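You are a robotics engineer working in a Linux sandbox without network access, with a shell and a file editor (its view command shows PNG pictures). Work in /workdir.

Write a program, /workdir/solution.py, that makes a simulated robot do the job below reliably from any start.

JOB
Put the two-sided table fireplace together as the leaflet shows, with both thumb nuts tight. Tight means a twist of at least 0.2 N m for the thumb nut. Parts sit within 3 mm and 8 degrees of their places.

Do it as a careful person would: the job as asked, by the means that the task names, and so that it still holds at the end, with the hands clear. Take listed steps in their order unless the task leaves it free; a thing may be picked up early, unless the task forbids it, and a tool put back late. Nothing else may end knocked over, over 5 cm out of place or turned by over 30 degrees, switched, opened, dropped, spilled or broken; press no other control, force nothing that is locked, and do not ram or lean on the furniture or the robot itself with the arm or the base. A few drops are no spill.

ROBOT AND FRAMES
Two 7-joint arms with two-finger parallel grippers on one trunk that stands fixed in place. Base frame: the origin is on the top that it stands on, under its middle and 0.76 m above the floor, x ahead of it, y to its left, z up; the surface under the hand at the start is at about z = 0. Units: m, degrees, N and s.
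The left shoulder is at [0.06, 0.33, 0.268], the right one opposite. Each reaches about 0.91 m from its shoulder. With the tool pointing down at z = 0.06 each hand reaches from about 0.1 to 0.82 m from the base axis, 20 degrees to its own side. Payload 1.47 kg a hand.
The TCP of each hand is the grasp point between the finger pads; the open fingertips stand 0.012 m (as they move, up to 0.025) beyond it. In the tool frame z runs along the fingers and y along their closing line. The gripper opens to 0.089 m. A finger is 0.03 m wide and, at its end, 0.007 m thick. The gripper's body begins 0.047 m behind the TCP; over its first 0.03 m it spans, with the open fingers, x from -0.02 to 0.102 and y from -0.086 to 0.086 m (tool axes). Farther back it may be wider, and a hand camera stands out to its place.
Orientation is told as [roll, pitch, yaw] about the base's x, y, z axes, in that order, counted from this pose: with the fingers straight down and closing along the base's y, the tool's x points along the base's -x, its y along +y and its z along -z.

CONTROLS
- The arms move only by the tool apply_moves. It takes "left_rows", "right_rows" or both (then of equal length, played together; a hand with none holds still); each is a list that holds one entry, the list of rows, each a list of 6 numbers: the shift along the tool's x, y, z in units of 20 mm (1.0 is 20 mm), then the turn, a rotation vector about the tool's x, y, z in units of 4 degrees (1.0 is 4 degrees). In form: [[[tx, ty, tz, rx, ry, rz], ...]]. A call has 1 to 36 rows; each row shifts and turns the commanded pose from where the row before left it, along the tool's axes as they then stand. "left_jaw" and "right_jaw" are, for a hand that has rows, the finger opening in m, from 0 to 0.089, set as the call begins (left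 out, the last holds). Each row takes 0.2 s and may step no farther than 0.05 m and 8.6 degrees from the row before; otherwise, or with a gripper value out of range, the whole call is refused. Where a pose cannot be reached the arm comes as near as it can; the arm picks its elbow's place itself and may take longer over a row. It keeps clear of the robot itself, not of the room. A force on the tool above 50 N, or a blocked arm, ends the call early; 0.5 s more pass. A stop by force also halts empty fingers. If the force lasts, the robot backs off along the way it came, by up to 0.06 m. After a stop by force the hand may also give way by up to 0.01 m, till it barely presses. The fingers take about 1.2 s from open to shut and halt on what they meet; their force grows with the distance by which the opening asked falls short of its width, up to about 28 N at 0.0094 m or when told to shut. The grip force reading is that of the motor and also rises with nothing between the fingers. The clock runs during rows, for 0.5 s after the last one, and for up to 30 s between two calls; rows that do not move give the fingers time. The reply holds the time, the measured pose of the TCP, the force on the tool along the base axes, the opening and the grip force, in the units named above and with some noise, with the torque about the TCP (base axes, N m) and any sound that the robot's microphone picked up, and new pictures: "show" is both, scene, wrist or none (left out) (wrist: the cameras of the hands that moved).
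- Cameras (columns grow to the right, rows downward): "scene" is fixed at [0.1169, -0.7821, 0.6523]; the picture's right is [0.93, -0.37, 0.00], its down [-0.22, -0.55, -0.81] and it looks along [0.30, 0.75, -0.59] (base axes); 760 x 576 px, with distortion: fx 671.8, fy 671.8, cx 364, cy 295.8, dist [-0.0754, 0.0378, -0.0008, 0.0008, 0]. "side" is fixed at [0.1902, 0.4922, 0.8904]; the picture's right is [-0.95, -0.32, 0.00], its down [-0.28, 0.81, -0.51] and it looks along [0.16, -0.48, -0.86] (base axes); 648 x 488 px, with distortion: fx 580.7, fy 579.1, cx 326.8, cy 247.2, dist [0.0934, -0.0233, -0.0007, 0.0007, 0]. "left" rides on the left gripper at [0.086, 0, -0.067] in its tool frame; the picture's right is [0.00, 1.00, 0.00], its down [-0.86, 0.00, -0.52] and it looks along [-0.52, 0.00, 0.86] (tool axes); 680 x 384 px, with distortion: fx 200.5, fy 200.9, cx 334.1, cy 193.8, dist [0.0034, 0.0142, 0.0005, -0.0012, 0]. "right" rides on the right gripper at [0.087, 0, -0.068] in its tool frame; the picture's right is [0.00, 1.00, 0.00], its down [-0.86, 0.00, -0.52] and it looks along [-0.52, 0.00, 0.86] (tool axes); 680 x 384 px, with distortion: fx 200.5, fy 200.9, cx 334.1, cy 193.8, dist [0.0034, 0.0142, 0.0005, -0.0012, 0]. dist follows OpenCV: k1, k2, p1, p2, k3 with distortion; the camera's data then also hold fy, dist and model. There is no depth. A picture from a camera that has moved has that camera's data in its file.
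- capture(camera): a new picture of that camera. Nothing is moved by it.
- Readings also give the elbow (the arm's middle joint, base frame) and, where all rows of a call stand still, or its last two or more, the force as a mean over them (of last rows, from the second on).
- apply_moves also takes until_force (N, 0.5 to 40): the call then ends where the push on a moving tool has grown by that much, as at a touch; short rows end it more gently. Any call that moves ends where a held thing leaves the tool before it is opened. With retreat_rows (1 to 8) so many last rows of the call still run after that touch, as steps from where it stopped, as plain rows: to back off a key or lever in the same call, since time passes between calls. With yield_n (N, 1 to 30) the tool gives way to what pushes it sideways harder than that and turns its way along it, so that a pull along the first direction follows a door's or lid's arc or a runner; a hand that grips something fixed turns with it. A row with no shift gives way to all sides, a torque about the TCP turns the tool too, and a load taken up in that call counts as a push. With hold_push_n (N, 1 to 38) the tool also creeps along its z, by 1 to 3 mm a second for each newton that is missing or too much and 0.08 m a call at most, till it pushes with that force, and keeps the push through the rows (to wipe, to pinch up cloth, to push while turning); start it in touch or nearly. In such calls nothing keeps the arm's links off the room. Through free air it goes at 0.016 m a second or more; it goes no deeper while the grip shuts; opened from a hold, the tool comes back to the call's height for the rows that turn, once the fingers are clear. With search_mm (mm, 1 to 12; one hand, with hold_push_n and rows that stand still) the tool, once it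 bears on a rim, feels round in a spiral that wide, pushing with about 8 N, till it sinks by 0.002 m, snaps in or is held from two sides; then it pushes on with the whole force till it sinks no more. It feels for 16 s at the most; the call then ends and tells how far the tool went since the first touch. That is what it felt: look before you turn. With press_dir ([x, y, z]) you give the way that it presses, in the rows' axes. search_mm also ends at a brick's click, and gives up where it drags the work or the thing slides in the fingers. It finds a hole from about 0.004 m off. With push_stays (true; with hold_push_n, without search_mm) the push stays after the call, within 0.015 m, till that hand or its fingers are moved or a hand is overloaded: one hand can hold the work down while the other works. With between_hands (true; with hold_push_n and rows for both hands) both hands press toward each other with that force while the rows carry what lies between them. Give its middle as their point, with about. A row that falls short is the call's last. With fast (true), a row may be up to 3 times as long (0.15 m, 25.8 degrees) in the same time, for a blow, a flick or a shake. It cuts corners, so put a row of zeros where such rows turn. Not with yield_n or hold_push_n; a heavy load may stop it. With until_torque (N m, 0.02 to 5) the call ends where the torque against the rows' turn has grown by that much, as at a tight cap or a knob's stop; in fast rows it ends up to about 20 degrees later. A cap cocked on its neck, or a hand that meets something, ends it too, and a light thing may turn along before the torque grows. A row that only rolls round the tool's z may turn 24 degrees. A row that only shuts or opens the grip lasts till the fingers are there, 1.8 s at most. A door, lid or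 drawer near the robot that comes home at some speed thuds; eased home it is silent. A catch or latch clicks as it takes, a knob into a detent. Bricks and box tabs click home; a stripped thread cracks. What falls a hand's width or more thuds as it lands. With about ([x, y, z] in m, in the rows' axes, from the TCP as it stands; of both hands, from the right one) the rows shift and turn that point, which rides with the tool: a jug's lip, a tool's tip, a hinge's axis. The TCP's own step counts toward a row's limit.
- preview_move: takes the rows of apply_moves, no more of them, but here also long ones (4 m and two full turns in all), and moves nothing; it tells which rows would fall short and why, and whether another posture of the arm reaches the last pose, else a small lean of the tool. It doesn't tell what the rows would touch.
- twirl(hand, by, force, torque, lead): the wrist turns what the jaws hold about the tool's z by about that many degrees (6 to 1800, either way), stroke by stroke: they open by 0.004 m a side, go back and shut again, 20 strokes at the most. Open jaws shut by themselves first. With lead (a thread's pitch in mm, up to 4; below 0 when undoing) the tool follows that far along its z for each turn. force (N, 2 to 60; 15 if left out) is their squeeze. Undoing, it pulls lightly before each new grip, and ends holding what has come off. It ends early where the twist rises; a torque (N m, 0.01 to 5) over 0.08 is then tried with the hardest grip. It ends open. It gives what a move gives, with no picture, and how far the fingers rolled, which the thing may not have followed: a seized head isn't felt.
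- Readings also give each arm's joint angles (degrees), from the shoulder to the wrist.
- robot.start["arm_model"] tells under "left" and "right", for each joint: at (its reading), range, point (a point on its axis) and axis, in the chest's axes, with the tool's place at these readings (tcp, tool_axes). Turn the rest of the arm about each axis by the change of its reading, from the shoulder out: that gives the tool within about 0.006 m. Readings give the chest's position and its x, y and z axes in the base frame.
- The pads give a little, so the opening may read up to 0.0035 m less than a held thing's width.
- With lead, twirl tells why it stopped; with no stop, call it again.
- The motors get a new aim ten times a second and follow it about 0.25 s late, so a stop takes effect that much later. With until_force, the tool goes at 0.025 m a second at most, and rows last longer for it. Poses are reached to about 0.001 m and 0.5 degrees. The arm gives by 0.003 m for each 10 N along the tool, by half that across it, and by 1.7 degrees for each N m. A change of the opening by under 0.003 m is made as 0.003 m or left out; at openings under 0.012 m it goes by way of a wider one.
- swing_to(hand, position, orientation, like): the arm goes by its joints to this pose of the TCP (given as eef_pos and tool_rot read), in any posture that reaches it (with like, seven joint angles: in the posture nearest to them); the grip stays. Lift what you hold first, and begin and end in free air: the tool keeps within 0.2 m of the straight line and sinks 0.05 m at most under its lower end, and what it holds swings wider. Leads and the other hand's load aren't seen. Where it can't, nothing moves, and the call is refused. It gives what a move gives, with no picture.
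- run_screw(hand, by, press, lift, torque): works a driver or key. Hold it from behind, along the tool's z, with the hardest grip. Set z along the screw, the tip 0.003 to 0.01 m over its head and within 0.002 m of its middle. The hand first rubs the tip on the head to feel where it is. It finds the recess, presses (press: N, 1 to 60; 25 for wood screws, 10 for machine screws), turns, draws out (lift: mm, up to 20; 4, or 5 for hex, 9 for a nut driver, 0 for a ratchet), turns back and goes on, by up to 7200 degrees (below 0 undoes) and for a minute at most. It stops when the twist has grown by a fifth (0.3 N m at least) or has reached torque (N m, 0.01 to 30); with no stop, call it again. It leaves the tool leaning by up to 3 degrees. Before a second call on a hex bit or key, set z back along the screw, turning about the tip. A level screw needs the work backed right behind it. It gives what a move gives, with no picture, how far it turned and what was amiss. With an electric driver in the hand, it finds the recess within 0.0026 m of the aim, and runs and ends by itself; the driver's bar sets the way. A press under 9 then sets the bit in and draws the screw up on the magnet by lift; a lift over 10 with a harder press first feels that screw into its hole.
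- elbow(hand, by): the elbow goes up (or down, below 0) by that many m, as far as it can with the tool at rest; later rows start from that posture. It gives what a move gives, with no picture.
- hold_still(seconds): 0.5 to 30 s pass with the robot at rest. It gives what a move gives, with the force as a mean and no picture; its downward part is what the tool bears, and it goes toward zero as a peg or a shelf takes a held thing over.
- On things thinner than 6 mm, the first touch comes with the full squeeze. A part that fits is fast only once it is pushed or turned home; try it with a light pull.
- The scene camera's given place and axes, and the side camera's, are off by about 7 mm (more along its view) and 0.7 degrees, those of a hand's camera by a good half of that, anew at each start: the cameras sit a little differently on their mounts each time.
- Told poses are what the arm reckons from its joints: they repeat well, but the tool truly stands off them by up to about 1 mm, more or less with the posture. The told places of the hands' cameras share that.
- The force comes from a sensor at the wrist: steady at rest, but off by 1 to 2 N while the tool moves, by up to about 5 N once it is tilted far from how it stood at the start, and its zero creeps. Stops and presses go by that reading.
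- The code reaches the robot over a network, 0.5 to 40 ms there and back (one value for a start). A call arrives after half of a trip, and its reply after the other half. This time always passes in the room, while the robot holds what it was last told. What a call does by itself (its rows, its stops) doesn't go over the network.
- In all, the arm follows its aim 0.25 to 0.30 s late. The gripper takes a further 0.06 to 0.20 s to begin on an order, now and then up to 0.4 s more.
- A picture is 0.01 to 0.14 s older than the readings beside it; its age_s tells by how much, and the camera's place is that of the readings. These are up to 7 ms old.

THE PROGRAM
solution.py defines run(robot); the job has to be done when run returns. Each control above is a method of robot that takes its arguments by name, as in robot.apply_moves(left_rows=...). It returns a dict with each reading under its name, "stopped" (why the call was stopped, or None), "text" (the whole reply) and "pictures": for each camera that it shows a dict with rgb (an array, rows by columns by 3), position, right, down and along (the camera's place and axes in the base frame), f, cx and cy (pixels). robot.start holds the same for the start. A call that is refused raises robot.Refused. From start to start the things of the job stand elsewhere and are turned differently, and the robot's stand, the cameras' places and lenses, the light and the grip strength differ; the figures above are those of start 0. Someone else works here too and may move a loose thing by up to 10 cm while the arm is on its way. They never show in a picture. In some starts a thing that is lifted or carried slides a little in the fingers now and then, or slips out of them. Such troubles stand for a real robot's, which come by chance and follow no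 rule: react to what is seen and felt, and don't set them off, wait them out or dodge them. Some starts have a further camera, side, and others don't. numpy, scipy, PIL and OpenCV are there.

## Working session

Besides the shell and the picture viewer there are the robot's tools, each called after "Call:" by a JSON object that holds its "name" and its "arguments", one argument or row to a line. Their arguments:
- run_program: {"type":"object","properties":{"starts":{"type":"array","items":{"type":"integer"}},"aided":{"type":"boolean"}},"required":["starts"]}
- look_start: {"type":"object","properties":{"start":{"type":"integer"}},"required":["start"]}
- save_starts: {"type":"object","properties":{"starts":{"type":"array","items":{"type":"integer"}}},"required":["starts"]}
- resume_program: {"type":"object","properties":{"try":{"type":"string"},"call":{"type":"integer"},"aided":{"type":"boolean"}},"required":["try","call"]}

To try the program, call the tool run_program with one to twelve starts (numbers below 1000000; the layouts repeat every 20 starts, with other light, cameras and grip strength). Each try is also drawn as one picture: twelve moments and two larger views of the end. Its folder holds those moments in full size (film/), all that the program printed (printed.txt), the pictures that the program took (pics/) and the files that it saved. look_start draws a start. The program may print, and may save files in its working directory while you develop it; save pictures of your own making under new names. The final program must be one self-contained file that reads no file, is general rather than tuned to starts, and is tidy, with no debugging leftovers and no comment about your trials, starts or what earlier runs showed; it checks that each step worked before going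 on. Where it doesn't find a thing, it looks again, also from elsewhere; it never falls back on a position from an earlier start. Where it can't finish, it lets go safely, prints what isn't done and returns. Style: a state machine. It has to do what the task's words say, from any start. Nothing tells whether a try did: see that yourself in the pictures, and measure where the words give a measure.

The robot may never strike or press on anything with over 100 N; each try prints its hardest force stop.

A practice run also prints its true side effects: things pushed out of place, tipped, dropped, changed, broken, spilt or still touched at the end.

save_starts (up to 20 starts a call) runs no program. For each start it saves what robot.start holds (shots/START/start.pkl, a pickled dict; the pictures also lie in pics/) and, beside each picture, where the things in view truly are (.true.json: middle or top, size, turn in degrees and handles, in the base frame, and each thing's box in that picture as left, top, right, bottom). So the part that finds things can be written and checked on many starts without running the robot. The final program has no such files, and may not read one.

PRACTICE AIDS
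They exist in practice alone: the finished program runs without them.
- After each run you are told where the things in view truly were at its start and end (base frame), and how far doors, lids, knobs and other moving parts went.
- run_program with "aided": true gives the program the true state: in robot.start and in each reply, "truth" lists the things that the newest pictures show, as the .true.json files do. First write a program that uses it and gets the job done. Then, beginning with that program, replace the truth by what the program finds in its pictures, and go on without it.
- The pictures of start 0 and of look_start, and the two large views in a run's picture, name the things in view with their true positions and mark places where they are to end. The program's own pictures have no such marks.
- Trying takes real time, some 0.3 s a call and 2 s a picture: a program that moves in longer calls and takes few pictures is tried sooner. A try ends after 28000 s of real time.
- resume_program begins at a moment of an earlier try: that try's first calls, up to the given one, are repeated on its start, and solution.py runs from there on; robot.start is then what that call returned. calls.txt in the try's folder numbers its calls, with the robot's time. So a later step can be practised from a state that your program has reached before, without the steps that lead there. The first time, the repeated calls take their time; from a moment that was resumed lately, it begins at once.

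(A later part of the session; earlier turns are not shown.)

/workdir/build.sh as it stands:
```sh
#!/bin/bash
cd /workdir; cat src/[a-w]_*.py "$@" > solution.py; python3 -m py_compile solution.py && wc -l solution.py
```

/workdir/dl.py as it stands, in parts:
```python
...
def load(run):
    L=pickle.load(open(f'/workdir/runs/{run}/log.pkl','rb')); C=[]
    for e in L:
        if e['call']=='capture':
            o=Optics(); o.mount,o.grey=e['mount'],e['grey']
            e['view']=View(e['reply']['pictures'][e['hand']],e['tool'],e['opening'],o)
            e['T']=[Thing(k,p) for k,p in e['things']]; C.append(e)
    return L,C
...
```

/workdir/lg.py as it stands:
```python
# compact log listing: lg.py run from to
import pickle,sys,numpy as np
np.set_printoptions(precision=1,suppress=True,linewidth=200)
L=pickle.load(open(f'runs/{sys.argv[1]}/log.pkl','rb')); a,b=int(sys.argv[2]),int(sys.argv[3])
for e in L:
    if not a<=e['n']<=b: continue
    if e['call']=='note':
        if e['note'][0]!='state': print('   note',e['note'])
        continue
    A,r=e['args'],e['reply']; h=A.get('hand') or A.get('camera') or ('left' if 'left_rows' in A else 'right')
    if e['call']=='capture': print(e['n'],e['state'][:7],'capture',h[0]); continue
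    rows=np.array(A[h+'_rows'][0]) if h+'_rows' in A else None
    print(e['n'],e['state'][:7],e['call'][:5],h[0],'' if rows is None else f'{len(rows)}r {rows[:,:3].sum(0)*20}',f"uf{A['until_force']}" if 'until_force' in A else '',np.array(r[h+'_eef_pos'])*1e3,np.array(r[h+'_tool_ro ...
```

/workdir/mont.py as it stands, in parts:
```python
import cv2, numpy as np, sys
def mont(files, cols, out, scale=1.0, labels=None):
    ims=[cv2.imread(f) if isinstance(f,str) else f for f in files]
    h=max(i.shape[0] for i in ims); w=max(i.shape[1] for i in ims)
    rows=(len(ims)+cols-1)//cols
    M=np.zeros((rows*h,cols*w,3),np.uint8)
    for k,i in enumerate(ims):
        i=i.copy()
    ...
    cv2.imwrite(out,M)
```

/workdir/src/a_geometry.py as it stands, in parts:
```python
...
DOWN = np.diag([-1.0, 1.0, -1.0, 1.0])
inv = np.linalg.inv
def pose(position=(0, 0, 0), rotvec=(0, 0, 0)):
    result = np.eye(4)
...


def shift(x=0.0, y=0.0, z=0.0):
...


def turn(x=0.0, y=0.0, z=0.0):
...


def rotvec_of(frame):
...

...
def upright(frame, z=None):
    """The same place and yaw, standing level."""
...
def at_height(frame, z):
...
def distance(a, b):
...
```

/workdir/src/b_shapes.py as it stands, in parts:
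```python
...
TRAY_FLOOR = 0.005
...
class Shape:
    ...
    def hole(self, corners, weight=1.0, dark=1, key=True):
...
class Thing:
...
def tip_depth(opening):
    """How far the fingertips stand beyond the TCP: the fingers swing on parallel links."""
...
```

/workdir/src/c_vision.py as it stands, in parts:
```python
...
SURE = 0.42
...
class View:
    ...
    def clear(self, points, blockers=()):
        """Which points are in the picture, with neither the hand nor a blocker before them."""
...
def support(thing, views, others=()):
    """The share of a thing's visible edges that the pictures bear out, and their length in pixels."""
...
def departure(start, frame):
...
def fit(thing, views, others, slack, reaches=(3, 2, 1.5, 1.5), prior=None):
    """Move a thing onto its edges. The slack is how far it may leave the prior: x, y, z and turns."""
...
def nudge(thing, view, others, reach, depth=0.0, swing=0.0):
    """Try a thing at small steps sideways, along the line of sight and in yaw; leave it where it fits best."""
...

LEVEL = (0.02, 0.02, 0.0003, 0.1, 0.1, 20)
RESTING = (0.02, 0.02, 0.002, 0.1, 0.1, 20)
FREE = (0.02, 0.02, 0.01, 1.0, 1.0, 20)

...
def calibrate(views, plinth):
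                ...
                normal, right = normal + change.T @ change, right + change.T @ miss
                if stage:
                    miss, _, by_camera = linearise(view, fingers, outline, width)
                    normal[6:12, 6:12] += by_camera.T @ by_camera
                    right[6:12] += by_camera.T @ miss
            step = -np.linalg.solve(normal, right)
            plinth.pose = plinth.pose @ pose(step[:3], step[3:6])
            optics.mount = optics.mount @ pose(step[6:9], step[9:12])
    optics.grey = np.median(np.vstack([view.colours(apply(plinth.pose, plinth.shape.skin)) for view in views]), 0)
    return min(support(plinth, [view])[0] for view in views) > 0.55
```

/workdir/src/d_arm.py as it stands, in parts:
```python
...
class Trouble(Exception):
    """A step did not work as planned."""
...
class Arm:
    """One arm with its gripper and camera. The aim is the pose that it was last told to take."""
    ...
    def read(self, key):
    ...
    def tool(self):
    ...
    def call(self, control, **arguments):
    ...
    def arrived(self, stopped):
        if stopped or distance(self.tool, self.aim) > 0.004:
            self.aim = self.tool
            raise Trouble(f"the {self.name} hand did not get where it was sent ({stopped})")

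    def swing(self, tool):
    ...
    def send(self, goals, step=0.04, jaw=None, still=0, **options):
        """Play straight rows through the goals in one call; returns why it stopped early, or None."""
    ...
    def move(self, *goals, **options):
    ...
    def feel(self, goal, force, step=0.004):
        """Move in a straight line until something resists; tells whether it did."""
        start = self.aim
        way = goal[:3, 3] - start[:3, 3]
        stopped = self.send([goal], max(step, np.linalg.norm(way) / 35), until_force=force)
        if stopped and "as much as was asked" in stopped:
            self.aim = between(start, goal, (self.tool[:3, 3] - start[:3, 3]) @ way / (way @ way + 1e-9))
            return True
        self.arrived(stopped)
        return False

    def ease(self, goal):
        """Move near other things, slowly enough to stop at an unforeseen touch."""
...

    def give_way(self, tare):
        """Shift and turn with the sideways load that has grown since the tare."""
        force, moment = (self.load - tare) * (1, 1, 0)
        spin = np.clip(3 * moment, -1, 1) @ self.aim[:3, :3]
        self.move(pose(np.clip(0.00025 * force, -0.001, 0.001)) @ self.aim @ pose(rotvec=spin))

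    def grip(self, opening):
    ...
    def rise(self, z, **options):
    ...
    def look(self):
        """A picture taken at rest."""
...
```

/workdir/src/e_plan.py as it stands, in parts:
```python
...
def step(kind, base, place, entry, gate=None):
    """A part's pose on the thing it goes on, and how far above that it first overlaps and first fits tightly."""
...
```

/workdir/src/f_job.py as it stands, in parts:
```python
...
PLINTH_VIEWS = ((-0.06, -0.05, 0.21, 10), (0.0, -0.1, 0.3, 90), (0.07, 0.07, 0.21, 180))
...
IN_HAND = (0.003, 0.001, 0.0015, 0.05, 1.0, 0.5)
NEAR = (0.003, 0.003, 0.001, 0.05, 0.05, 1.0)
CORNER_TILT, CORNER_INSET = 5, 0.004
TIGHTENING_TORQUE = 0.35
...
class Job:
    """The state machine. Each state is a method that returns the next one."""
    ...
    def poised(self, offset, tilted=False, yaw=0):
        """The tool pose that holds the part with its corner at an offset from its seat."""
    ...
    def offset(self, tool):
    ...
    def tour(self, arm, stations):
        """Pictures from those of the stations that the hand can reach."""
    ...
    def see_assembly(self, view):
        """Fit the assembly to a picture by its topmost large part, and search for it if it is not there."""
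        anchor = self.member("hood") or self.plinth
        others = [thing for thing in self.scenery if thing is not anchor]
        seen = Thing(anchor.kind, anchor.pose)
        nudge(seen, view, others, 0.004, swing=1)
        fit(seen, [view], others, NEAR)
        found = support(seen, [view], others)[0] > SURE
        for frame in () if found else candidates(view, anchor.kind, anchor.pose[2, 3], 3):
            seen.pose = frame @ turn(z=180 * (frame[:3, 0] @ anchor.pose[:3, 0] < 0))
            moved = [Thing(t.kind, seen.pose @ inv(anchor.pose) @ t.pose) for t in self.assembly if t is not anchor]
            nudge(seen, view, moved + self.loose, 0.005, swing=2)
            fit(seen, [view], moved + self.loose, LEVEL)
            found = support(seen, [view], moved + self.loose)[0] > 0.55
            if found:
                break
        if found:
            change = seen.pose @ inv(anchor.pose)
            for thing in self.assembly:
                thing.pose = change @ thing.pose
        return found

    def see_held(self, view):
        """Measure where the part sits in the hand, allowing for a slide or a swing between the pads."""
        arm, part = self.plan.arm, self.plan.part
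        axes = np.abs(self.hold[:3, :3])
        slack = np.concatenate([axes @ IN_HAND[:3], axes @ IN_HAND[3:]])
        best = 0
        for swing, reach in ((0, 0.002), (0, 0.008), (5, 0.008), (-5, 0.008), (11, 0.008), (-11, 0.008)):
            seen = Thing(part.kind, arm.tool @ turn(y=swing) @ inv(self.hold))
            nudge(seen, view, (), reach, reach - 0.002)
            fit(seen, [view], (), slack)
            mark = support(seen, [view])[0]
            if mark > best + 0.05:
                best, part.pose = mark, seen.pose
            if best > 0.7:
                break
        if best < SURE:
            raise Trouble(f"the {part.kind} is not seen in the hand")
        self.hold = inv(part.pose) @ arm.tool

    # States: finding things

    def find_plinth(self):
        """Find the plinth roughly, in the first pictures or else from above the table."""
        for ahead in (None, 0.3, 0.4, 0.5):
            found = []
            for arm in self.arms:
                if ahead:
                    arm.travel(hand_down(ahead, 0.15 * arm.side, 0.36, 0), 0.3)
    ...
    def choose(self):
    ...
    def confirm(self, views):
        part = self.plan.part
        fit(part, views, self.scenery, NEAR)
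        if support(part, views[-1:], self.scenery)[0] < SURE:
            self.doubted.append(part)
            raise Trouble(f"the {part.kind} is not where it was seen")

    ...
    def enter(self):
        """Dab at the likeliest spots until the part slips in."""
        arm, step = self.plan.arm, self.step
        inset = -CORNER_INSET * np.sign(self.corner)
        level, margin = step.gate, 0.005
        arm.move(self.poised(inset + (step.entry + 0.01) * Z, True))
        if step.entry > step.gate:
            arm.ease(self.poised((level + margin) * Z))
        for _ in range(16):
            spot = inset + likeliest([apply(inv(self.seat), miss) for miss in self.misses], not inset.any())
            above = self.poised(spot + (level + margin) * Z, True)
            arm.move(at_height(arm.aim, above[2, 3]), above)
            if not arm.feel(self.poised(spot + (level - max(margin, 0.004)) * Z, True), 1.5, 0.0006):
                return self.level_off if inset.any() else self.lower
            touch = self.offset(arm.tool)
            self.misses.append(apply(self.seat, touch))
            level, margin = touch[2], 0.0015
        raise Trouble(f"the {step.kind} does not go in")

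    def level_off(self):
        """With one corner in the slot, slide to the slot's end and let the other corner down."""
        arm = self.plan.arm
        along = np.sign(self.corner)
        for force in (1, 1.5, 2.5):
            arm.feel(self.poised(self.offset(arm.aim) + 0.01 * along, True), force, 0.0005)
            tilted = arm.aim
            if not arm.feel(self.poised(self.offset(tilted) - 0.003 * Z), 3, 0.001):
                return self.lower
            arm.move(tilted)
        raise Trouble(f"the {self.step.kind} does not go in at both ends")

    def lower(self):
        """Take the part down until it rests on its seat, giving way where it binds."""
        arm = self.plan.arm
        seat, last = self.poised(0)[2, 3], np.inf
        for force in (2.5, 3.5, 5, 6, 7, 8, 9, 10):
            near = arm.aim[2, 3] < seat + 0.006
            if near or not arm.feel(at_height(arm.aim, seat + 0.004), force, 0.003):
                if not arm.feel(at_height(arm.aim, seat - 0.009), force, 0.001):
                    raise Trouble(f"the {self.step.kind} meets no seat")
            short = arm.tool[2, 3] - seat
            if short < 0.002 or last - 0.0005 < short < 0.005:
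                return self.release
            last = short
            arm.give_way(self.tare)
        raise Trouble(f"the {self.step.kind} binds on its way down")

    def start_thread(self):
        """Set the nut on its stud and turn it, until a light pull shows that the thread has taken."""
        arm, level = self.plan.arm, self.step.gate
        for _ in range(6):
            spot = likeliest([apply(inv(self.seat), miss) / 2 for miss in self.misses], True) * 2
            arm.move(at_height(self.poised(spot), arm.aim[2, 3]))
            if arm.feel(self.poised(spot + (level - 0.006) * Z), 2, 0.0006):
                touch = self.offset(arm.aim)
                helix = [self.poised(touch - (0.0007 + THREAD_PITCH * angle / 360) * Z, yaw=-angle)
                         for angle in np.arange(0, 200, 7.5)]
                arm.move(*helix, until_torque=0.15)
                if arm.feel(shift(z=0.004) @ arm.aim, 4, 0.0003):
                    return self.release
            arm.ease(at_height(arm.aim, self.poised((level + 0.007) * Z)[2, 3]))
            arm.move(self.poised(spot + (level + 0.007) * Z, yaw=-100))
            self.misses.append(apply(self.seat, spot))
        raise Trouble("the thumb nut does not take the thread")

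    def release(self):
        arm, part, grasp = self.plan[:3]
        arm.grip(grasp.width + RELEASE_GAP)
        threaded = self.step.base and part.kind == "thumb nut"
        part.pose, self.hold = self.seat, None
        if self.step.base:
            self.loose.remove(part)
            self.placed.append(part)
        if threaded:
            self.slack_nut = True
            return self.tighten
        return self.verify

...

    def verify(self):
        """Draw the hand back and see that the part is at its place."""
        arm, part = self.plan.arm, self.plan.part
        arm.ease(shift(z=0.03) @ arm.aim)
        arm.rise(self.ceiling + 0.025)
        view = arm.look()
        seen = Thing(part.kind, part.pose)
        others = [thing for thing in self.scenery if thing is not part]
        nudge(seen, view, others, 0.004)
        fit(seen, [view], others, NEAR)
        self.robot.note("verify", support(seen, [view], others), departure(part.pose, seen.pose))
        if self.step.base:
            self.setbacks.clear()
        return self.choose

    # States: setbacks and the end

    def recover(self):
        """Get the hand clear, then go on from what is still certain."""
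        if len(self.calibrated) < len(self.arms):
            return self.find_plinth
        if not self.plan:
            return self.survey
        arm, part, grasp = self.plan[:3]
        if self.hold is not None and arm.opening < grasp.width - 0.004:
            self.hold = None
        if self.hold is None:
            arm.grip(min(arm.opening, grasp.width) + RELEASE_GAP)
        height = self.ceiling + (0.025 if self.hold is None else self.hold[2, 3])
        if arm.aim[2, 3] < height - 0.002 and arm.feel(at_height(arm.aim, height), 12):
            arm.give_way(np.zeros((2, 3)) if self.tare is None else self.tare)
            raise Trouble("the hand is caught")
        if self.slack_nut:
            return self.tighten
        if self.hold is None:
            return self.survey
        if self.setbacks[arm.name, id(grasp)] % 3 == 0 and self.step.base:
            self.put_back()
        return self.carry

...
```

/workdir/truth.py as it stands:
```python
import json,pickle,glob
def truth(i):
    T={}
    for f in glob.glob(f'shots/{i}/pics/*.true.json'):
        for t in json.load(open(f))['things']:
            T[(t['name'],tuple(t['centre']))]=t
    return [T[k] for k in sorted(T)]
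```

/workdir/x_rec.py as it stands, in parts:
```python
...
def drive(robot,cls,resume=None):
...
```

```bash
cd /workdir && python3 - <<'EOF'
p='src/d_arm.py'; s=open(p).read()
s=s.replace('''        if stopped or distance(self.tool, self.aim) > 0.004:
            self.aim = self.tool
            raise Trouble(f"the {self.name} hand did not get where it was sent ({stopped})")
''','''        if stopped:
            self.aim = self.tool
        if stopped or distance(self.tool, self.aim) > 0.004:
            raise Trouble(f"the {self.name} hand did not get where it was sent ({stopped})")

    def reckon(self):
        """Count the next move from where the tool is, rather than from where it was sent."""
        self.aim = pose((self.tool - self.aim)[:3, 3]) @ self.aim
''')
s=s.replace('''(way @ way + 1e-9))
            return True''','''(way @ way + 1e-9))
            self.reckon()
            return True''')
open(p,'w').write(s)

p='src/c_vision.py'; s=open(p).read()
s=s.replace('''LEVEL = (0.02, 0.02, 0.0003, 0.1, 0.1, 20)
RESTING = (0.02, 0.02, 0.002, 0.1, 0.1, 20)
''','''LEVEL = (0.02, 0.02, 0.00002, 0.01, 0.01, 20)
RESTING = (0.02, 0.02, 0.002, 0.01, 0.01, 20)
''')
s=s.replace('''    optics.grey = np.median''','''    plinth.pose = upright(plinth.pose, 0)
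    optics.grey = np.median''')
open(p,'w').write(s)

p='src/f_job.py'; s=open(p).read()
s=s.replace('''NEAR = (0.003, 0.003, 0.001, 0.05, 0.05, 1.0)
''','''AS_GRASPED = (0.003, 0.001, 0.00005, 0.02, 0.02, 0.5)
''')
s=s.replace("fit(seen, [view], others, NEAR)\n        found","fit(seen, [view], others, LEVEL)\n        found")
s=s.replace("self.scenery, NEAR)\n        around","self.scenery, LEVEL)\n        around").replace("self.scenery, NEAR)\n        self.tare","self.scenery, LEVEL)\n        self.tare")
s=s.replace("fit(seen, [view], others, NEAR)","fit(seen, [view], others, RESTING)")
a=s.index('        axes = np.abs(self.hold[:3, :3])'); b=s.index('    # States: finding things')
s=s[:a]+'''        expected, axes = arm.tool @ inv(self.hold), np.kron(np.eye(2), np.abs(self.hold[:3, :3]))
        best = 0
        for swing, reach in ((0, 0.002), (0, 0.008), (5, 0.008), (-5, 0.008), (11, 0.008), (-11, 0.008)):
            seen = Thing(part.kind, arm.tool @ turn(y=swing) @ inv(self.hold))
            nudge(seen, view, (), reach, reach - 0.002)
            fit(seen, [view], (), axes @ IN_HAND)
            mark = support(seen, [view])[0]
            if mark > best + 0.05:
                best, part.pose = mark, seen.pose
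            if best > 0.7:
                break
        if best < SURE:
            raise Trouble(f"the {part.kind} is not seen in the hand")
        slide = departure(expected, part.pose)
        if abs(slide[2]) < 0.002 and np.hypot(*slide[3:5]) < 1.2:
            firm = (0.003, 0.003, 0.00005, 0.02, 0.02, 0.5)
            fit(part, [view], (), firm, prior=expected)
        self.hold = inv(part.pose) @ arm.tool

'''+s[b:]
s=s.replace("AS_GRASPED = (0.003, 0.001, 0.00005, 0.02, 0.02, 0.5)","AS_GRASPED = (0.003, 0.003, 0.00005, 0.02, 0.02, 0.5)").replace('''            firm = (0.003, 0.003, 0.00005, 0.02, 0.02, 0.5)
            fit(part, [view], (), firm, prior=expected)''','''            fit(part, [view], (), AS_GRASPED, prior=expected)''')
s=s.replace('''        fit(part, views, self.scenery, NEAR)
        if support(part, views[-1:]''','''        fit(part, views, self.scenery, RESTING)
        if len(views) > 1 and part.pose[2, 3] < TRAY_FLOOR + 0.003:
            floor = TRAY_FLOOR * (part.pose[2, 3] > 0.0015)
            fit(part, views, self.scenery, LEVEL, prior=upright(part.pose, floor))
        if support(part, views[-1:]''')
s=s.replace('''            above = self.poised(spot + (level + margin) * Z, True)
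''','''            above = self.poised(spot + (level + margin) * Z, True)
            arm.reckon()
''')
a=s.index('        seat, last = self.poised(0)[2, 3], np.inf'); b=s.index('    def start_thread')
s=s[:a]+'''        seat, stops = self.poised(0)[2, 3], [np.inf] * 5
        while len(stops) < 25:
            force = min(1.5 * len(stops) - 4.5, 10)
            near = arm.aim[2, 3] < seat + 0.006
            if near or not arm.feel(at_height(arm.aim, seat + 0.004), force, 0.003):
                if not arm.feel(at_height(arm.aim, seat - 0.009), force, 0.001):
                    raise Trouble(f"the {self.step.kind} meets no seat")
            short = arm.tool[2, 3] - seat
            if short < 0.0015 or stops[-2] - 0.0005 < short < 0.005:
                return self.release
            if short > stops[-5] - 0.001:
                break
            stops.append(short)
            arm.give_way(self.tare)
        raise Trouble(f"the {self.step.kind} binds on its way down")

'''+s[b:]
open(p,'w').write(s)
EOF
grep -n NEAR src/*.py
cat > x_nut.py <<'EOF'
class Nut(Job):
    trials=[(0,'A'),(1.2,'A'),(1.2,'B'),(2.2,'B'),(2.2,'C'),(3,'D'),(-1.5,'D'),(-2.5,'B'),(-3,'C')]
    def start_thread(s):
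        a,level=s.plan.arm,s.step.gate; rel=lambda: np.round(s.offset(a.tool)*1e3,1).tolist(); F=lambda:np.round((a.load-s.tare)[0],1).tolist()
        if not s.trials: return s.report
        d,mode=s.trials.pop(0); spot=X*d/1e3
        a.reckon(); a.move(at_height(s.poised(spot),a.aim[2,3]))
        a.feel(s.poised(spot+(level-.006)*Z),6 if mode=='A' else 2,.0006); out=[d,mode,rel(),F()]; st=None
        if mode=='B': st=a.send([a.aim],still=12,hold_push_n=5,yield_n=1)
        if mode=='C': st=a.send([a.aim],still=2,hold_push_n=8,search_mm=4)
        if mode=='D': st=a.send([a.aim@turn(z=90)],still=4,hold_push_n=5,yield_n=1)
        if mode!='A': a.aim=a.tool; out+=[rel(),F(),np.round(rotvec_of(inv(s.poised(0))@a.tool),1).tolist(),(st or '')[-60:]]
        held=a.feel(shift(z=.005)@a.aim,5,.0005); out+=[held,rel()[2]]
        if held:
            st=a.call('twirl',hand=a.name,by=-500,force=20,lead=-1); a.aim=a.tool; out+=[a.reading.get('fingers rolled'),(st or '')[-40:],a.opening]
            if a.opening>.028: print(out); return s.report
            if a.feel(shift(z=.006)@a.aim,8,.0005): print(out,'caught'); return s.report
        print(out)
        a.grip(0); return s.carry
def run(robot): drive(robot,Nut,('010_start0',461))
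EOF
./build.sh x_rec.py x_nut.py
```

```text
src/c_vision.py:116:    return cv2.remap(image, pixels[..., 0], pixels[..., 1], cv2.INTER_LINEAR, borderMode=cv2.BORDER_REPLICATE)
src/c_vision.py:222:    shown = cv2.resize(shown, top.shape[1::-1], interpolation=cv2.INTER_NEAREST)
1572 solution.py
```

Call:
{"name": "resume_program", "arguments": {
  "try": "010_start0",
  "call": 461
}}

```text
start 0: the program ran to its end; ended at 961 s after 50 calls; force stops 0; side effects: none; picture: runs/011_start0/film.png
truly, at the start (base frame, m): burner middle [0.458, 0.233, 0.035], turned -88.0 degrees; brown log middle [0.516, 0.233, 0.014], turned -92.0 degrees; white log middle [0.294, -0.213, 0.014], turned -1.0 degrees; sandstone block middle [0.26, 0.281, 0.023], turned -2.0 degrees; sandstone block middle [0.4, 0.185, 0.023], turned -1.0 degrees; slate block middle [0.26, 0.185, 0.023], turned 0.0 degrees; slate block middle [0.33, 0.281, 0.023], turned 1.0 degrees; sandstone block middle [0.4, 0.281, 0.023], turned 2.0 degrees; sandstone block middle [0.33, 0.185, 0.023], turned 3.0 degrees; glass pane middle [0.464, -0.211, 0.066], turned -1.0 degrees; glass pane middle [0.464, -0.253, 0.066], turned -1.0 degrees; fireplace hood middle [0.387, -0.349, 0.029], turned -1.0 degrees; thumb nut middle [0.29, -0.259, 0.013], turned 3.0 degrees; thumb nut middle [0.365, -0.213, 0.013], turned -73.0 degrees; kettle lid middle [0.534, 0.446, 0.215], turned to -0.0 degrees (shut 0.0, open 82.0); fireplace plinth middle [0.42, -0.035, 0.078], turned -90.0 degrees
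truly, at the end (base frame, m): burner middle [0.42, -0.034, 0.05], turned -90.0 degrees; brown log middle [0.42, -0.034, 0.059], turned -90.0 degrees; white log middle [0.42, -0.035, 0.077], turned 90.0 degrees; sandstone block middle [0.421, 0.065, 0.126], turned 90.0 degrees; sandstone block middle [0.42, -0.135, 0.126], turned -90.0 degrees; slate block middle [0.42, -0.135, 0.09], turned 90.0 degrees; slate block middle [0.421, 0.065, 0.09], turned 90.0 degrees; sandstone block middle [0.421, 0.065, 0.054], turned 90.0 degrees; sandstone block middle [0.42, -0.135, 0.054], turned -90.0 degrees; glass pane middle [0.378, -0.035, 0.081], turned -90.0 degrees; glass pane middle [0.46, -0.035, 0.081], turned -90.0 degrees; fireplace hood middle [0.42, -0.035, 0.168], turned -90.0 degrees; thumb nut middle [0.42, -0.135, 0.162], turned 76.0 degrees; thumb nut middle [0.365, -0.213, 0.013], turned -73.0 degrees; fireplace plinth middle [0.42, -0.035, 0.078], turned -90.0 degrees; fireplace parts tray middle [0.388, -0.297, 0.012], turned -91.0 degrees
truly, parts that move: kettle lid turns from 0 (shut) to 82 (open) degrees: -0 at the start, -0 to -0 on the way, -0 at the end
approach: the thumb nut is not where it was seen
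  [469] step 12
[0, 'A', [-0.0, -0.8, 6.7], [0.4, -1.2, 0.7], True, 6.7, -500.0, '', 0.0388]
Not done: place the thumb nut, place the thumb nut
```

```bash
cd /workdir && python3 - <<'EOF'
from truth import *
print([[t['tilt'] for t in truth(i) if 'pane' in t['name']] for i in range(20)]); print([t for t in truth(0) if 'pane' in t['name']][0])
s=open('x_nut.py').read()
s=s.replace("by=-500","by=-1200").replace("trials=[(0,'A'),(1.2,'A'),(1.2,'B'),(2.2,'B'),(2.2,'C'),(3,'D'),(-1.5,'D'),(-2.5,'B'),(-3,'C')]","trials=[(2.2,'A'),(2.2,'B'),(2.5,'C'),(3,'D'),(-1.5,'A'),(-2.5,'B'),(-3,'C')]; done=False")
s=s.replace("def run(robot): drive(robot,Nut,('010_start0',461))",'''    def choose(s):
        if not s.done:
            s.done=True; a=s.arms[1]; pane=s.placed[-1]; g=upright(a.aim@DOWN)@DOWN; g[:3,3]=pane.pose[:3,3]+(.121-.007+tip_depth(.03))*Z
            a.move(at_height(g,a.aim[2,3]),jaw=.03); a.ease(g); out=[a.opening]
            for sg in(1,-1,1,-1):
                a.feel(g@shift(y=.022*sg),1,.0006); out.append(round((inv(g)@a.tool)[1,3]*1e3,1))
            a.move(g); a.ease(shift(z=.06)@g); print(out,[(t['centre'],t['tilt']) for t in s.robot.capture(camera='right').get('truth',[]) if 'pane' in t['name']])
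        return Job.choose(s)
def run(robot): drive(robot,Nut,('010_start0',433))''')
open('x_nut.py','w').write(s)
EOF
./build.sh x_rec.py x_nut.py
```

```text
[[2, 2], [2, 2], [2, 2], [2, 2], [2, 2], [2, 2], [2, 2], [2, 2], [2, 2], [2, 2], [2, 2], [2, 2], [2, 2], [2, 2], [2, 2], [2, 2], [2, 2], [2, 2], [2, 2], [2, 2]]
{'name': 'glass pane', 'centre': [0.464, -0.253, 0.066], 'size': [0.14, 0.006, 0.121], 'yaw': -1.0, 'tilt': 2, 'foot_top_z': [0.005, 0.126], 'box': [-49, 124, 96, 237]}
1580 solution.py
```

Call:
{"name": "resume_program", "arguments": {
  "try": "010_start0",
  "call": 433,
  "aided": true
}}

```text
start 0: the program ran to its end; ended at 1058 s after 114 calls; force stops 0; side effects: none; picture: runs/012_start0/film.png
truly, at the start (base frame, m): burner middle [0.458, 0.233, 0.035], turned -88.0 degrees; brown log middle [0.516, 0.233, 0.014], turned -92.0 degrees; white log middle [0.294, -0.213, 0.014], turned -1.0 degrees; sandstone block middle [0.26, 0.281, 0.023], turned -2.0 degrees; sandstone block middle [0.4, 0.185, 0.023], turned -1.0 degrees; slate block middle [0.26, 0.185, 0.023], turned 0.0 degrees; slate block middle [0.33, 0.281, 0.023], turned 1.0 degrees; sandstone block middle [0.4, 0.281, 0.023], turned 2.0 degrees; sandstone block middle [0.33, 0.185, 0.023], turned 3.0 degrees; glass pane middle [0.464, -0.211, 0.066], turned -1.0 degrees; glass pane middle [0.464, -0.253, 0.066], turned -1.0 degrees; fireplace hood middle [0.387, -0.349, 0.029], turned -1.0 degrees; thumb nut middle [0.29, -0.259, 0.013], turned 3.0 degrees; thumb nut middle [0.365, -0.213, 0.013], turned -73.0 degrees; kettle lid middle [0.534, 0.446, 0.215], turned to -0.0 degrees (shut 0.0, open 82.0); fireplace plinth middle [0.42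, -0.035, 0.078], turned -90.0 degrees
truly, at the end (base frame, m): burner middle [0.42, -0.034, 0.05], turned -90.0 degrees; brown log middle [0.421, -0.034, 0.059], turned -90.0 degrees; white log middle [0.42, -0.035, 0.077], turned 90.0 degrees; sandstone block middle [0.421, 0.065, 0.126], turned 90.0 degrees; sandstone block middle [0.421, -0.135, 0.126], turned -90.0 degrees; slate block middle [0.421, -0.135, 0.09], turned 90.0 degrees; slate block middle [0.421, 0.065, 0.09], turned 90.0 degrees; sandstone block middle [0.421, 0.065, 0.054], turned 90.0 degrees; sandstone block middle [0.421, -0.134, 0.054], turned -90.0 degrees; glass pane middle [0.38, -0.035, 0.081], turned -90.0 degrees; glass pane middle [0.46, -0.035, 0.081], turned -90.0 degrees; fireplace hood middle [0.42, -0.035, 0.168], turned -90.0 degrees; thumb nut middle [0.42, -0.135, 0.162], turned 65.0 degrees; thumb nut middle [0.365, -0.213, 0.013], turned -73.0 degrees; fireplace plinth middle [0.42, -0.035, 0.078], turned -90.0 degrees; fireplace parts tray middle [0.388, -0.297, 0.012], turned -91.0 degrees
truly, parts that move: kettle lid turns from 0 (shut) to 82 (open) degrees: -0 at the start, -0 to -0 on the way, -0 at the end
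[0.03, np.float64(17.9), np.float64(-17.3), np.float64(18.2), np.float64(-14.8)] [([0.377, -0.035, 0.081], 3), ([0.46, -0.035, 0.081], 0)]
approach: the thumb nut is not where it was seen
  [478] step 12
[2.2, 'A', [2.2, 0.2, 7.2], [0.1, -0.1, 0.6], False, 13.1]
[2.2, 'B', [2.4, -0.1, 7.5], [-0.1, 0.0, 0.6], [2.5, -0.1, 7.5], [0.4, 0.1, 4.9], [-0.1, -0.1, 0.2], '', False, 10.1]
[2.5, 'C', [2.7, 0.3, 7.3], [-0.1, 0.1, 0.8], [-0.0, -0.3, 5.2], [0.1, -0.5, 0.8], [-0.0, -0.2, 0.3], 'd from two sides; the commanded pose is now the measured one', True, 5.2, -771.0, '', 0.0388]
Not done: place the thumb nut, place the thumb nut
```

```bash
cd /workdir
python3 - <<'EOF'
import os; os.chdir('/workdir')
exec(open('dl.py').read())
L,C=load('012_start0')
for e in L:
    if e['call']!='note' and e['reply'].get('truth'):
        print(e['n'],e['state'],[(t['centre'],t['tilt']) for t in e['reply']['truth'] if 'pane' in t['name']]) if e['call']=='capture' and e['n']<500 else 0
for e in L:
    if e['call']=='apply_moves' and 'search_mm' in e['args']: print(e['reply']['stopped'],{k:v for k,v in e['reply'].items() if not k.startswith(('left','right','chest','pict','truth','stopp'))})
EOF
python3 lg.py 012_start0 434 470 | grep -E "choose|enter|lower" | cut -c1-170
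```

```text
442 choose [([0.377, -0.035, 0.081], 3), ([0.46, -0.035, 0.081], 0)]
445 approach [([0.377, -0.035, 0.081], 3), ([0.46, -0.035, 0.081], 0)]
449 approach [([0.377, -0.035, 0.081], 3), ([0.46, -0.035, 0.081], 0)]
457 align [([0.377, -0.035, 0.081], 3), ([0.46, -0.035, 0.081], 0)]
461 align [([0.377, -0.035, 0.081], 3), ([0.46, -0.035, 0.081], 0)]
470 verify [([0.377, -0.035, 0.081], 3), ([0.46, -0.035, 0.081], 0)]
474 approach [([0.377, -0.035, 0.081], 3), ([0.46, -0.035, 0.081], 0)]
478 approach [([0.377, -0.035, 0.081], 3), ([0.46, -0.035, 0.081], 0)]
483 survey [([0.377, -0.035, 0.081], 3), ([0.46, -0.035, 0.081], 0)]
486 survey [([0.377, -0.035, 0.081], 3), ([0.46, -0.035, 0.081], 0)]
491 survey [([0.377, -0.035, 0.081], 3), ([0.46, -0.035, 0.081], 0)]
494 survey [([0.377, -0.035, 0.081], 3), ([0.46, -0.035, 0.081], 0)]
499 approach [([0.377, -0.035, 0.081], 3), ([0.46, -0.035, 0.081], 0)]
stopped in row 3 (right hand): it sank and bears again, or is held from two sides; the commanded pose is now the measured one {'t': 985.6, 'the right tool went since the first touch': [-0.0004, -0.0025, -0.0023]}
434 choose apply r 1r [ 1.1  0.4 -0. ]  [380.2 -34.9 203.9] [  0.1  -0.2 -90.2] F [ 0.2 -0.6 -0.1] w 30.0  
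435 choose apply r 12r [ 0.   0.  45.6] uf4 [380.1 -35.2 157.8] [  0.1  -0.2 -90.2] F [ 0.2 -0.6  0. ] w 30.0  
436 choose apply r 35r [ 0. 22.  0.] uf1 [398.  -35.1 157.6] [  0.1  -0.2 -90.2] F [-1.  -0.8  0. ] w 30.0  the force on the tool changed 
437 choose apply r 35r [ -0.1 -39.9  -1. ] uf1 [362.8 -34.6 158.1] [  0.2  -0.2 -90.2] F [ 1.3 -0.6 -0.3] w 30.0  the force on the tool changed 
438 choose apply r 35r [-0.4 39.3 -0.5] uf1 [398.3 -34.8 158.2] [  0.   -0.2 -90.2] F [-0.9 -0.6  0.2] w 30.0  the force on the tool changed 
439 choose apply r 35r [ -0.4 -40.2  -0.4] uf1 [365.3 -35.  157.9] [  0.1  -0.2 -90.2] F [ 0.4 -0.9  0. ] w 30.0  the force on the tool changed 
440 choose apply r 1r [-0.1 14.8 -0.7]  [380.3 -35.1 158.6] [  0.   -0.2 -90.2] F [ 0.2 -0.6 -0.2] w 30.0  
441 choose apply r 15r [  0.   0. -60.] uf4 [380.9 -35.5 219.1] [  0.1  -0.1 -90.2] F [ 0.  -0.8 -0.3] w 30.0  
442 choose capture r
462 enter apply r 1r [-0.3 -0.4  0. ]  [420.8 -35.8 220. ] [  0.2   0.1 179.5] F [ 0.2 -0.6 -3.3] w 36.0 [ 0.2  0.3 20.7] 
463 enter apply r 2r [-0.2  0.   4.7]  [420.5 -36.5 215.3] [  0.1   0.1 179.5] F [ 0.3 -0.6 -3.3] w 36.0 [ 0.8 -0.  16. ] 
464 enter apply r 17r [ 0.  0. 10.] uf1.5 [420.4 -36.4 205.4] [  0.1   0.1 179.5] F [ 0.  -0.5 -3.5] w 36.0 [ 0.7 -0.1  6.1] 
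465 lower apply r 15r [ 0. -0. 15.] uf3.0 [420.5 -36.2 200.3] [  0.1   0.1 179.5] F [ 0.4 -0.5 -2.3] w 36.0 [ 0.5 -0.   1. ] the force on the tool changed 
```

```bash
cd /workdir && python3 - <<'EOF'
p='src/d_arm.py'; s=open(p).read()
s=s.replace('''    def give_way(self, tare):''','''    def search(self, width):
        """Press on a rim and feel round for the hole."""
        self.send([self.aim], hold_push_n=8, search_mm=1000 * width)
        self.aim = self.tool

    def give_way(self, tare):''')
open(p,'w').write(s)
p='src/f_job.py'; s=open(p).read()
a=s.index('    def start_thread(self):'); b=s.index('    def release(self):')
s=s[:a]+'''    def start_thread(self):
        """Press the nut onto its stud, feeling round if need be, until a light pull shows that the thread has taken."""
        arm = self.plan.arm
        for width in (0, 0.004, 0.007):
            arm.reckon()
            arm.move(at_height(self.poised(0), arm.aim[2, 3]))
            if not arm.feel(self.poised((self.step.gate - 0.005) * Z), 2 if width else 6, 0.0006):
                break
            if width:
                arm.search(width)
            if arm.feel(shift(z=0.006) @ arm.aim, 5, 0.0005):
                return self.release
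        raise Trouble("the thumb nut does not take the thread")

'''+s[b:]
s=s.replace("self.poised(self.offset(tilted) - 0.003 * Z), 3, 0.001)","self.poised(self.offset(tilted) - 0.0004 * along - 0.003 * Z), 3, 0.001)")
a=s.index('    def verify(self):'); b=s.index('    # States: setbacks and the end')
s=s[:a]+'''    def verify(self):
        """Draw the hand back and see that the part is at its place."""
        arm, part = self.plan.arm, self.plan.part
        arm.ease(shift(z=0.03) @ arm.aim)
        arm.rise(self.ceiling + 0.025)
        if not self.step.base:
            return self.choose
        if not self.shows(arm.look(), part) and not any(self.shows(view, part) for view in self.tour(arm, PLINTH_VIEWS)):
            self.placed.remove(part)
            raise Trouble(f"the {part.kind} is not seen at its place")
        self.setbacks.clear()
        return self.choose

'''+s[b:]
s=s.replace('''    # States: finding things
''','''    def shows(self, view, thing):
        """Whether a picture shows a thing where it is thought to be."""
        seen, others = Thing(thing.kind, thing.pose), [other for other in self.scenery if other is not thing]
        nudge(seen, view, others, 0.004)
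        fit(seen, [view], others, LEVEL)
        return distance(seen.pose, thing.pose) < 0.007 and support(seen, [view], others)[0] > SURE

    # States: finding things
''')
s=s.replace('''            arm.give_way(np.zeros((2, 3)) if self.tare is None else self.tare)
''','''            if self.hold is not None and part.kind == "thumb nut" and np.linalg.norm(self.offset(arm.tool)) < 0.015:
                return self.release
            arm.give_way(np.zeros((2, 3)) if self.tare is None else self.tare)
''')
open(p,'w').write(s)
EOF
cat > x_run.py <<'EOF'
def run(robot): drive(robot,Job)
EOF
./build.sh x_rec.py x_run.py
```

```text
1561 solution.py
```

Call:
{"name": "run_program", "arguments": {
  "starts": [3,11,12,5]
}}

```text
start 3: the program ran to its end; ended at 1416 s after 562 calls; force stops 0; side effects: none; picture: runs/013_start3/film.png
truly, at the start (base frame, m): burner middle [0.458, 0.183, 0.035], turned -88.0 degrees; brown log middle [0.516, 0.183, 0.014], turned -92.0 degrees; white log middle [0.295, -0.27, 0.014], turned 0.0 degrees; sandstone block middle [0.26, 0.231, 0.023], turned -2.0 degrees; sandstone block middle [0.4, 0.135, 0.023], turned -1.0 degrees; slate block middle [0.26, 0.135, 0.023], turned 0.0 degrees; slate block middle [0.33, 0.231, 0.023], turned 1.0 degrees; sandstone block middle [0.4, 0.231, 0.023], turned 2.0 degrees; sandstone block middle [0.329, 0.115, 0.023], turned -41.0 degrees; glass pane middle [0.465, -0.265, 0.066], turned 0.0 degrees; glass pane middle [0.465, -0.307, 0.066], turned 0.0 degrees; fireplace hood middle [0.39, -0.405, 0.029], turned 0.0 degrees; thumb nut middle [0.291, -0.329, 0.013], turned -80.0 degrees; thumb nut middle [0.357, -0.315, 0.013], turned 84.0 degrees; kettle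 lid middle [0.534, 0.396, 0.215], turned to -0.0 degrees (shut 0.0, open 82.0); fireplace parts tray middle [0.39, 0.183, 0.006], turned -90.0 degrees
truly, at the end (base frame, m): burner middle [0.42, -0.085, 0.05], turned -90.0 degrees; brown log middle [0.42, -0.085, 0.059], turned -90.0 degrees; white log middle [0.42, -0.086, 0.077], turned -90.0 degrees; sandstone block middle [0.42, 0.015, 0.126], turned -90.0 degrees; sandstone block middle [0.42, 0.016, 0.054], turned 90.0 degrees; slate block middle [0.42, -0.185, 0.09], turned 90.0 degrees; slate block middle [0.42, 0.016, 0.09], turned 90.0 degrees; sandstone block middle [0.42, -0.185, 0.054], turned 90.0 degrees; sandstone block middle [0.42, -0.184, 0.126], turned 90.0 degrees; glass pane middle [0.38, -0.084, 0.081], turned 90.0 degrees; glass pane middle [0.46, -0.085, 0.081], turned 90.0 degrees; fireplace hood middle [0.42, -0.085, 0.168], turned -90.0 degrees; thumb nut middle [0.42, 0.015, 0.156], turned 64.0 degrees; thumb nut middle [0.42, -0.185, 0.156], turned -156.0 degrees; water jug middle [0.29, 0.47, 0.105], turned 110.0 degrees; kettle middle [0.507, 0.404, 0.114], turned 165.0 degrees
truly, parts that move: kettle lid turns from 0 (shut) to 82 (open) degrees: -0 at the start, -0 to -0 on the way, -0 at the end
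carry: the left hand did not get where it was sent (stopped in row 4 (left hand): the held thing left the tool; the commanded pose is now the measured one)
  [81] step 1
approach: the slate block is not where it was seen
  [261] step 6
approach: the sandstone block is not where it was seen
  [341] step 8
The fireplace is put together and both nuts are tight.

start 11: the program ran to its end; ended at 1326 s after 570 calls; force stops 0; side effects: none; picture: runs/013_start11/film.png
truly, at the start (base frame, m): burner middle [0.45, 0.196, 0.035], turned 95.0 degrees; brown log middle [0.504, 0.174, 0.014], turned -92.0 degrees; white log middle [0.292, -0.305, 0.014], turned -1.0 degrees; sandstone block middle [0.248, 0.223, 0.023], turned -2.0 degrees; sandstone block middle [0.388, 0.126, 0.023], turned -1.0 degrees; slate block middle [0.248, 0.127, 0.023], turned 0.0 degrees; slate block middle [0.318, 0.222, 0.023], turned 1.0 degrees; sandstone block middle [0.388, 0.222, 0.023], turned 2.0 degrees; sandstone block middle [0.318, 0.126, 0.023], turned 3.0 degrees; glass pane middle [0.463, -0.304, 0.066], turned -1.0 degrees; glass pane middle [0.462, -0.346, 0.066], turned -1.0 degrees; fireplace hood middle [0.384, -0.442, 0.029], turned -1.0 degrees; thumb nut middle [0.258, -0.353, 0.013], turned 89.0 degrees; thumb nut middle [0.3, -0.343, 0.013], turned -1.0 degrees; fireplace plinth middle [0.42, -0.085, 0.078], turned -90.0 degrees; fireplace parts tray middle [0.386, -0.39, 0.012], turned -91.0 degrees
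truly, at the end (base frame, m): burner middle [0.42, -0.085, 0.05], turned 90.0 degrees; brown log middle [0.421, -0.084, 0.059], turned -90.0 degrees; white log middle [0.42, -0.084, 0.077], turned -90.0 degrees; sandstone block middle [0.42, 0.015, 0.126], turned -89.0 degrees; sandstone block middle [0.421, -0.184, 0.054], turned 90.0 degrees; slate block middle [0.42, -0.184, 0.09], turned 90.0 degrees; slate block middle [0.42, 0.015, 0.09], turned 90.0 degrees; sandstone block middle [0.42, -0.184, 0.126], turned 90.0 degrees; sandstone block middle [0.42, 0.015, 0.054], turned 90.0 degrees; glass pane middle [0.382, -0.085, 0.081], turned 90.0 degrees; glass pane middle [0.463, -0.084, 0.081], turned 90.0 degrees; fireplace hood middle [0.42, -0.084, 0.168], turned -90.0 degrees; thumb nut middle [0.42, 0.015, 0.156], turned 169.0 degrees; thumb nut middle [0.42, -0.185, 0.156], turned 103.0 degrees; kettle lid middle [0.534, 0.396, 0.215], turned to -0.0 degrees (shut 0.0, open 82.0); water jug middle [0.29, 0.47, 0.105], turned 110.0 degrees
truly, parts that move: kettle lid turns from 0 (shut) to 82 (open) degrees: -0 at the start, -0 to -0 on the way, -0 at the end
level_off: the burner does not go in at both ends
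  [70] step 0
recover: the left hand did not get where it was sent (None)
  [71] step 0
level_off: the burner does not go in at both ends
  [91] step 0
recover: the left hand did not get where it was sent (None)
  [92] step 0
The fireplace is put together and both nuts are tight.

start 12: the program ran to its end; ended at 696 s after 217 calls; force stops 0; side effects: none; picture: runs/013_start12/film.png
truly, at the start (base frame, m): burner middle [0.458, 0.133, 0.035], turned -88.0 degrees; brown log middle [0.516, 0.133, 0.014], turned -92.0 degrees; white log middle [0.295, -0.32, 0.014], turned 0.0 degrees; sandstone block middle [0.258, 0.205, 0.023], turned -174.0 degrees; sandstone block middle [0.4, 0.085, 0.023], turned -1.0 degrees; slate block middle [0.26, 0.085, 0.023], turned 0.0 degrees; slate block middle [0.325, 0.208, 0.023], turned 0.0 degrees; sandstone block middle [0.4, 0.181, 0.023], turned 2.0 degrees; sandstone block middle [0.33, 0.085, 0.023], turned 3.0 degrees; glass pane middle [0.465, -0.315, 0.066], turned 0.0 degrees; glass pane middle [0.465, -0.357, 0.066], turned 0.0 degrees; fireplace hood middle [0.39, -0.455, 0.029], turned 0.0 degrees; thumb nut middle [0.262, -0.369, 0.013], turned 90.0 degrees; thumb nut middle [0.332, -0.369, 0.013], turned 90.0 degrees; fireplace plinth middle [0.42, -0.135, 0.078], turned -90.0 degrees; kettle lid middle [0.534, 0.346, 0.215], turned to -0.0 degrees (shut 0.0, open 82.0)
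truly, at the end (base frame, m): burner middle [0.42, -0.135, 0.05], turned -90.0 degrees; brown log middle [0.42, -0.134, 0.059], turned -90.0 degrees; white log middle [0.32, -0.337, 0.014], turned -3.0 degrees; sandstone block middle [0.258, 0.205, 0.023], turned -174.0 degrees; sandstone block middle [0.4, 0.085, 0.023], turned -1.0 degrees; slate block middle [0.26, 0.085, 0.023], turned 0.0 degrees; slate block middle [0.325, 0.208, 0.023], turned 0.0 degrees; sandstone block middle [0.4, 0.181, 0.023], turned 2.0 degrees; sandstone block middle [0.33, 0.085, 0.023], turned 3.0 degrees; glass pane middle [0.465, -0.315, 0.066], turned 0.0 degrees; glass pane middle [0.465, -0.357, 0.066], turned 0.0 degrees; fireplace hood middle [0.39, -0.455, 0.029], turned 0.0 degrees; thumb nut middle [0.262, -0.369, 0.013], turned 90.0 degrees; thumb nut middle [0.332, -0.369, 0.013], turned 90.0 degrees; kettle lid middle [0.534, 0.346, 0.215], turned to -0.0 degrees (shut 0.0, open 82.0); water jug middle [0.29, 0.42, 0.105], turned 110.0 degrees
truly, parts that move: kettle lid turns from 0 (shut) to 82 (open) degrees: -0 at the start, -0 to -0 on the way, -0 at the end
approach: the white log is not where it was seen
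  [110] step 2
choose: no way to take the white log is clear
  [125] step 2
choose: no way to take the white log is clear
  [138] step 2
choose: no way to take the white log is clear
  [151] step 2
choose: no way to take the white log is clear
  [164] step 2
choose: no way to take the white log is clear
  [177] step 2
choose: no way to take the white log is clear
  [190] step 2
choose: no way to take the white log is clear
  [203] step 2
choose: no way to take the white log is clear
Not done: place the white log, place the sandstone block, place the sandstone block, place the slate block, place the slate block, place the sandstone block, place the sandstone block, place the glass pane, place the glass pane, place the hood, place the thumb nut, place the thumb nut

start 5: the program ran to its end; ended at 1420 s after 654 calls; force stops 0; side effects: none; picture: runs/013_start5/film.png
truly, at the start (base frame, m): burner middle [0.422, 0.191, 0.035], turned 79.0 degrees; brown log middle [0.477, 0.173, 0.014], turned -92.0 degrees; white log middle [0.295, -0.27, 0.014], turned 0.0 degrees; sandstone block middle [0.221, 0.223, 0.023], turned -2.0 degrees; sandstone block middle [0.361, 0.126, 0.023], turned -1.0 degrees; slate block middle [0.221, 0.127, 0.023], turned 0.0 degrees; slate block middle [0.291, 0.222, 0.023], turned 1.0 degrees; sandstone block middle [0.361, 0.222, 0.023], turned 2.0 degrees; sandstone block middle [0.293, 0.145, 0.023], turned -101.0 degrees; glass pane middle [0.465, -0.266, 0.066], turned 0.0 degrees; glass pane middle [0.465, -0.308, 0.066], turned 0.0 degrees; fireplace hood middle [0.39, -0.405, 0.029], turned 0.0 degrees; thumb nut middle [0.262, -0.319, 0.013], turned 90.0 degrees; thumb nut middle [0.363, -0.315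, 0.013], turned 154.0 degrees; fireplace plinth middle [0.42, -0.085, 0.078], turned -90.0 degrees; kettle lid middle [0.534, 0.396, 0.215], turned to -0.0 degrees (shut 0.0, open 82.0)
truly, at the end (base frame, m): burner middle [0.419, -0.085, 0.05], turned 90.0 degrees; brown log middle [0.419, -0.084, 0.059], turned -90.0 degrees; white log middle [0.42, -0.085, 0.077], turned -90.0 degrees; sandstone block middle [0.42, 0.015, 0.126], turned 90.0 degrees; sandstone block middle [0.419, 0.015, 0.054], turned 90.0 degrees; slate block middle [0.419, -0.185, 0.09], turned 90.0 degrees; slate block middle [0.42, 0.015, 0.09], turned 90.0 degrees; sandstone block middle [0.419, -0.184, 0.126], turned 89.0 degrees; sandstone block middle [0.419, -0.185, 0.054], turned -90.0 degrees; glass pane middle [0.379, -0.084, 0.081], turned 90.0 degrees; glass pane middle [0.459, -0.085, 0.081], turned 90.0 degrees; fireplace hood middle [0.419, -0.085, 0.168], turned -90.0 degrees; thumb nut middle [0.42, 0.015, 0.156], turned -167.0 degrees; thumb nut middle [0.419, -0.185, 0.156], turned -82.0 degrees; kettle lid middle [0.534, 0.396, 0.215], turned to -0.0 degrees (shut 0.0, open 82.0); water jug middle [0.29, 0.47, 0.105], turned 110.0 degrees
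truly, parts that move: kettle lid turns from 0 (shut) to 82 (open) degrees: -0 at the start, -0 to -0 on the way, -0 at the end
enter: the slate block does not go in
  [255] step 5
enter: the slate block does not go in
  [297] step 5
enter: the slate block does not go in
  [339] step 5
The fireplace is put together and both nuts are tight.
```

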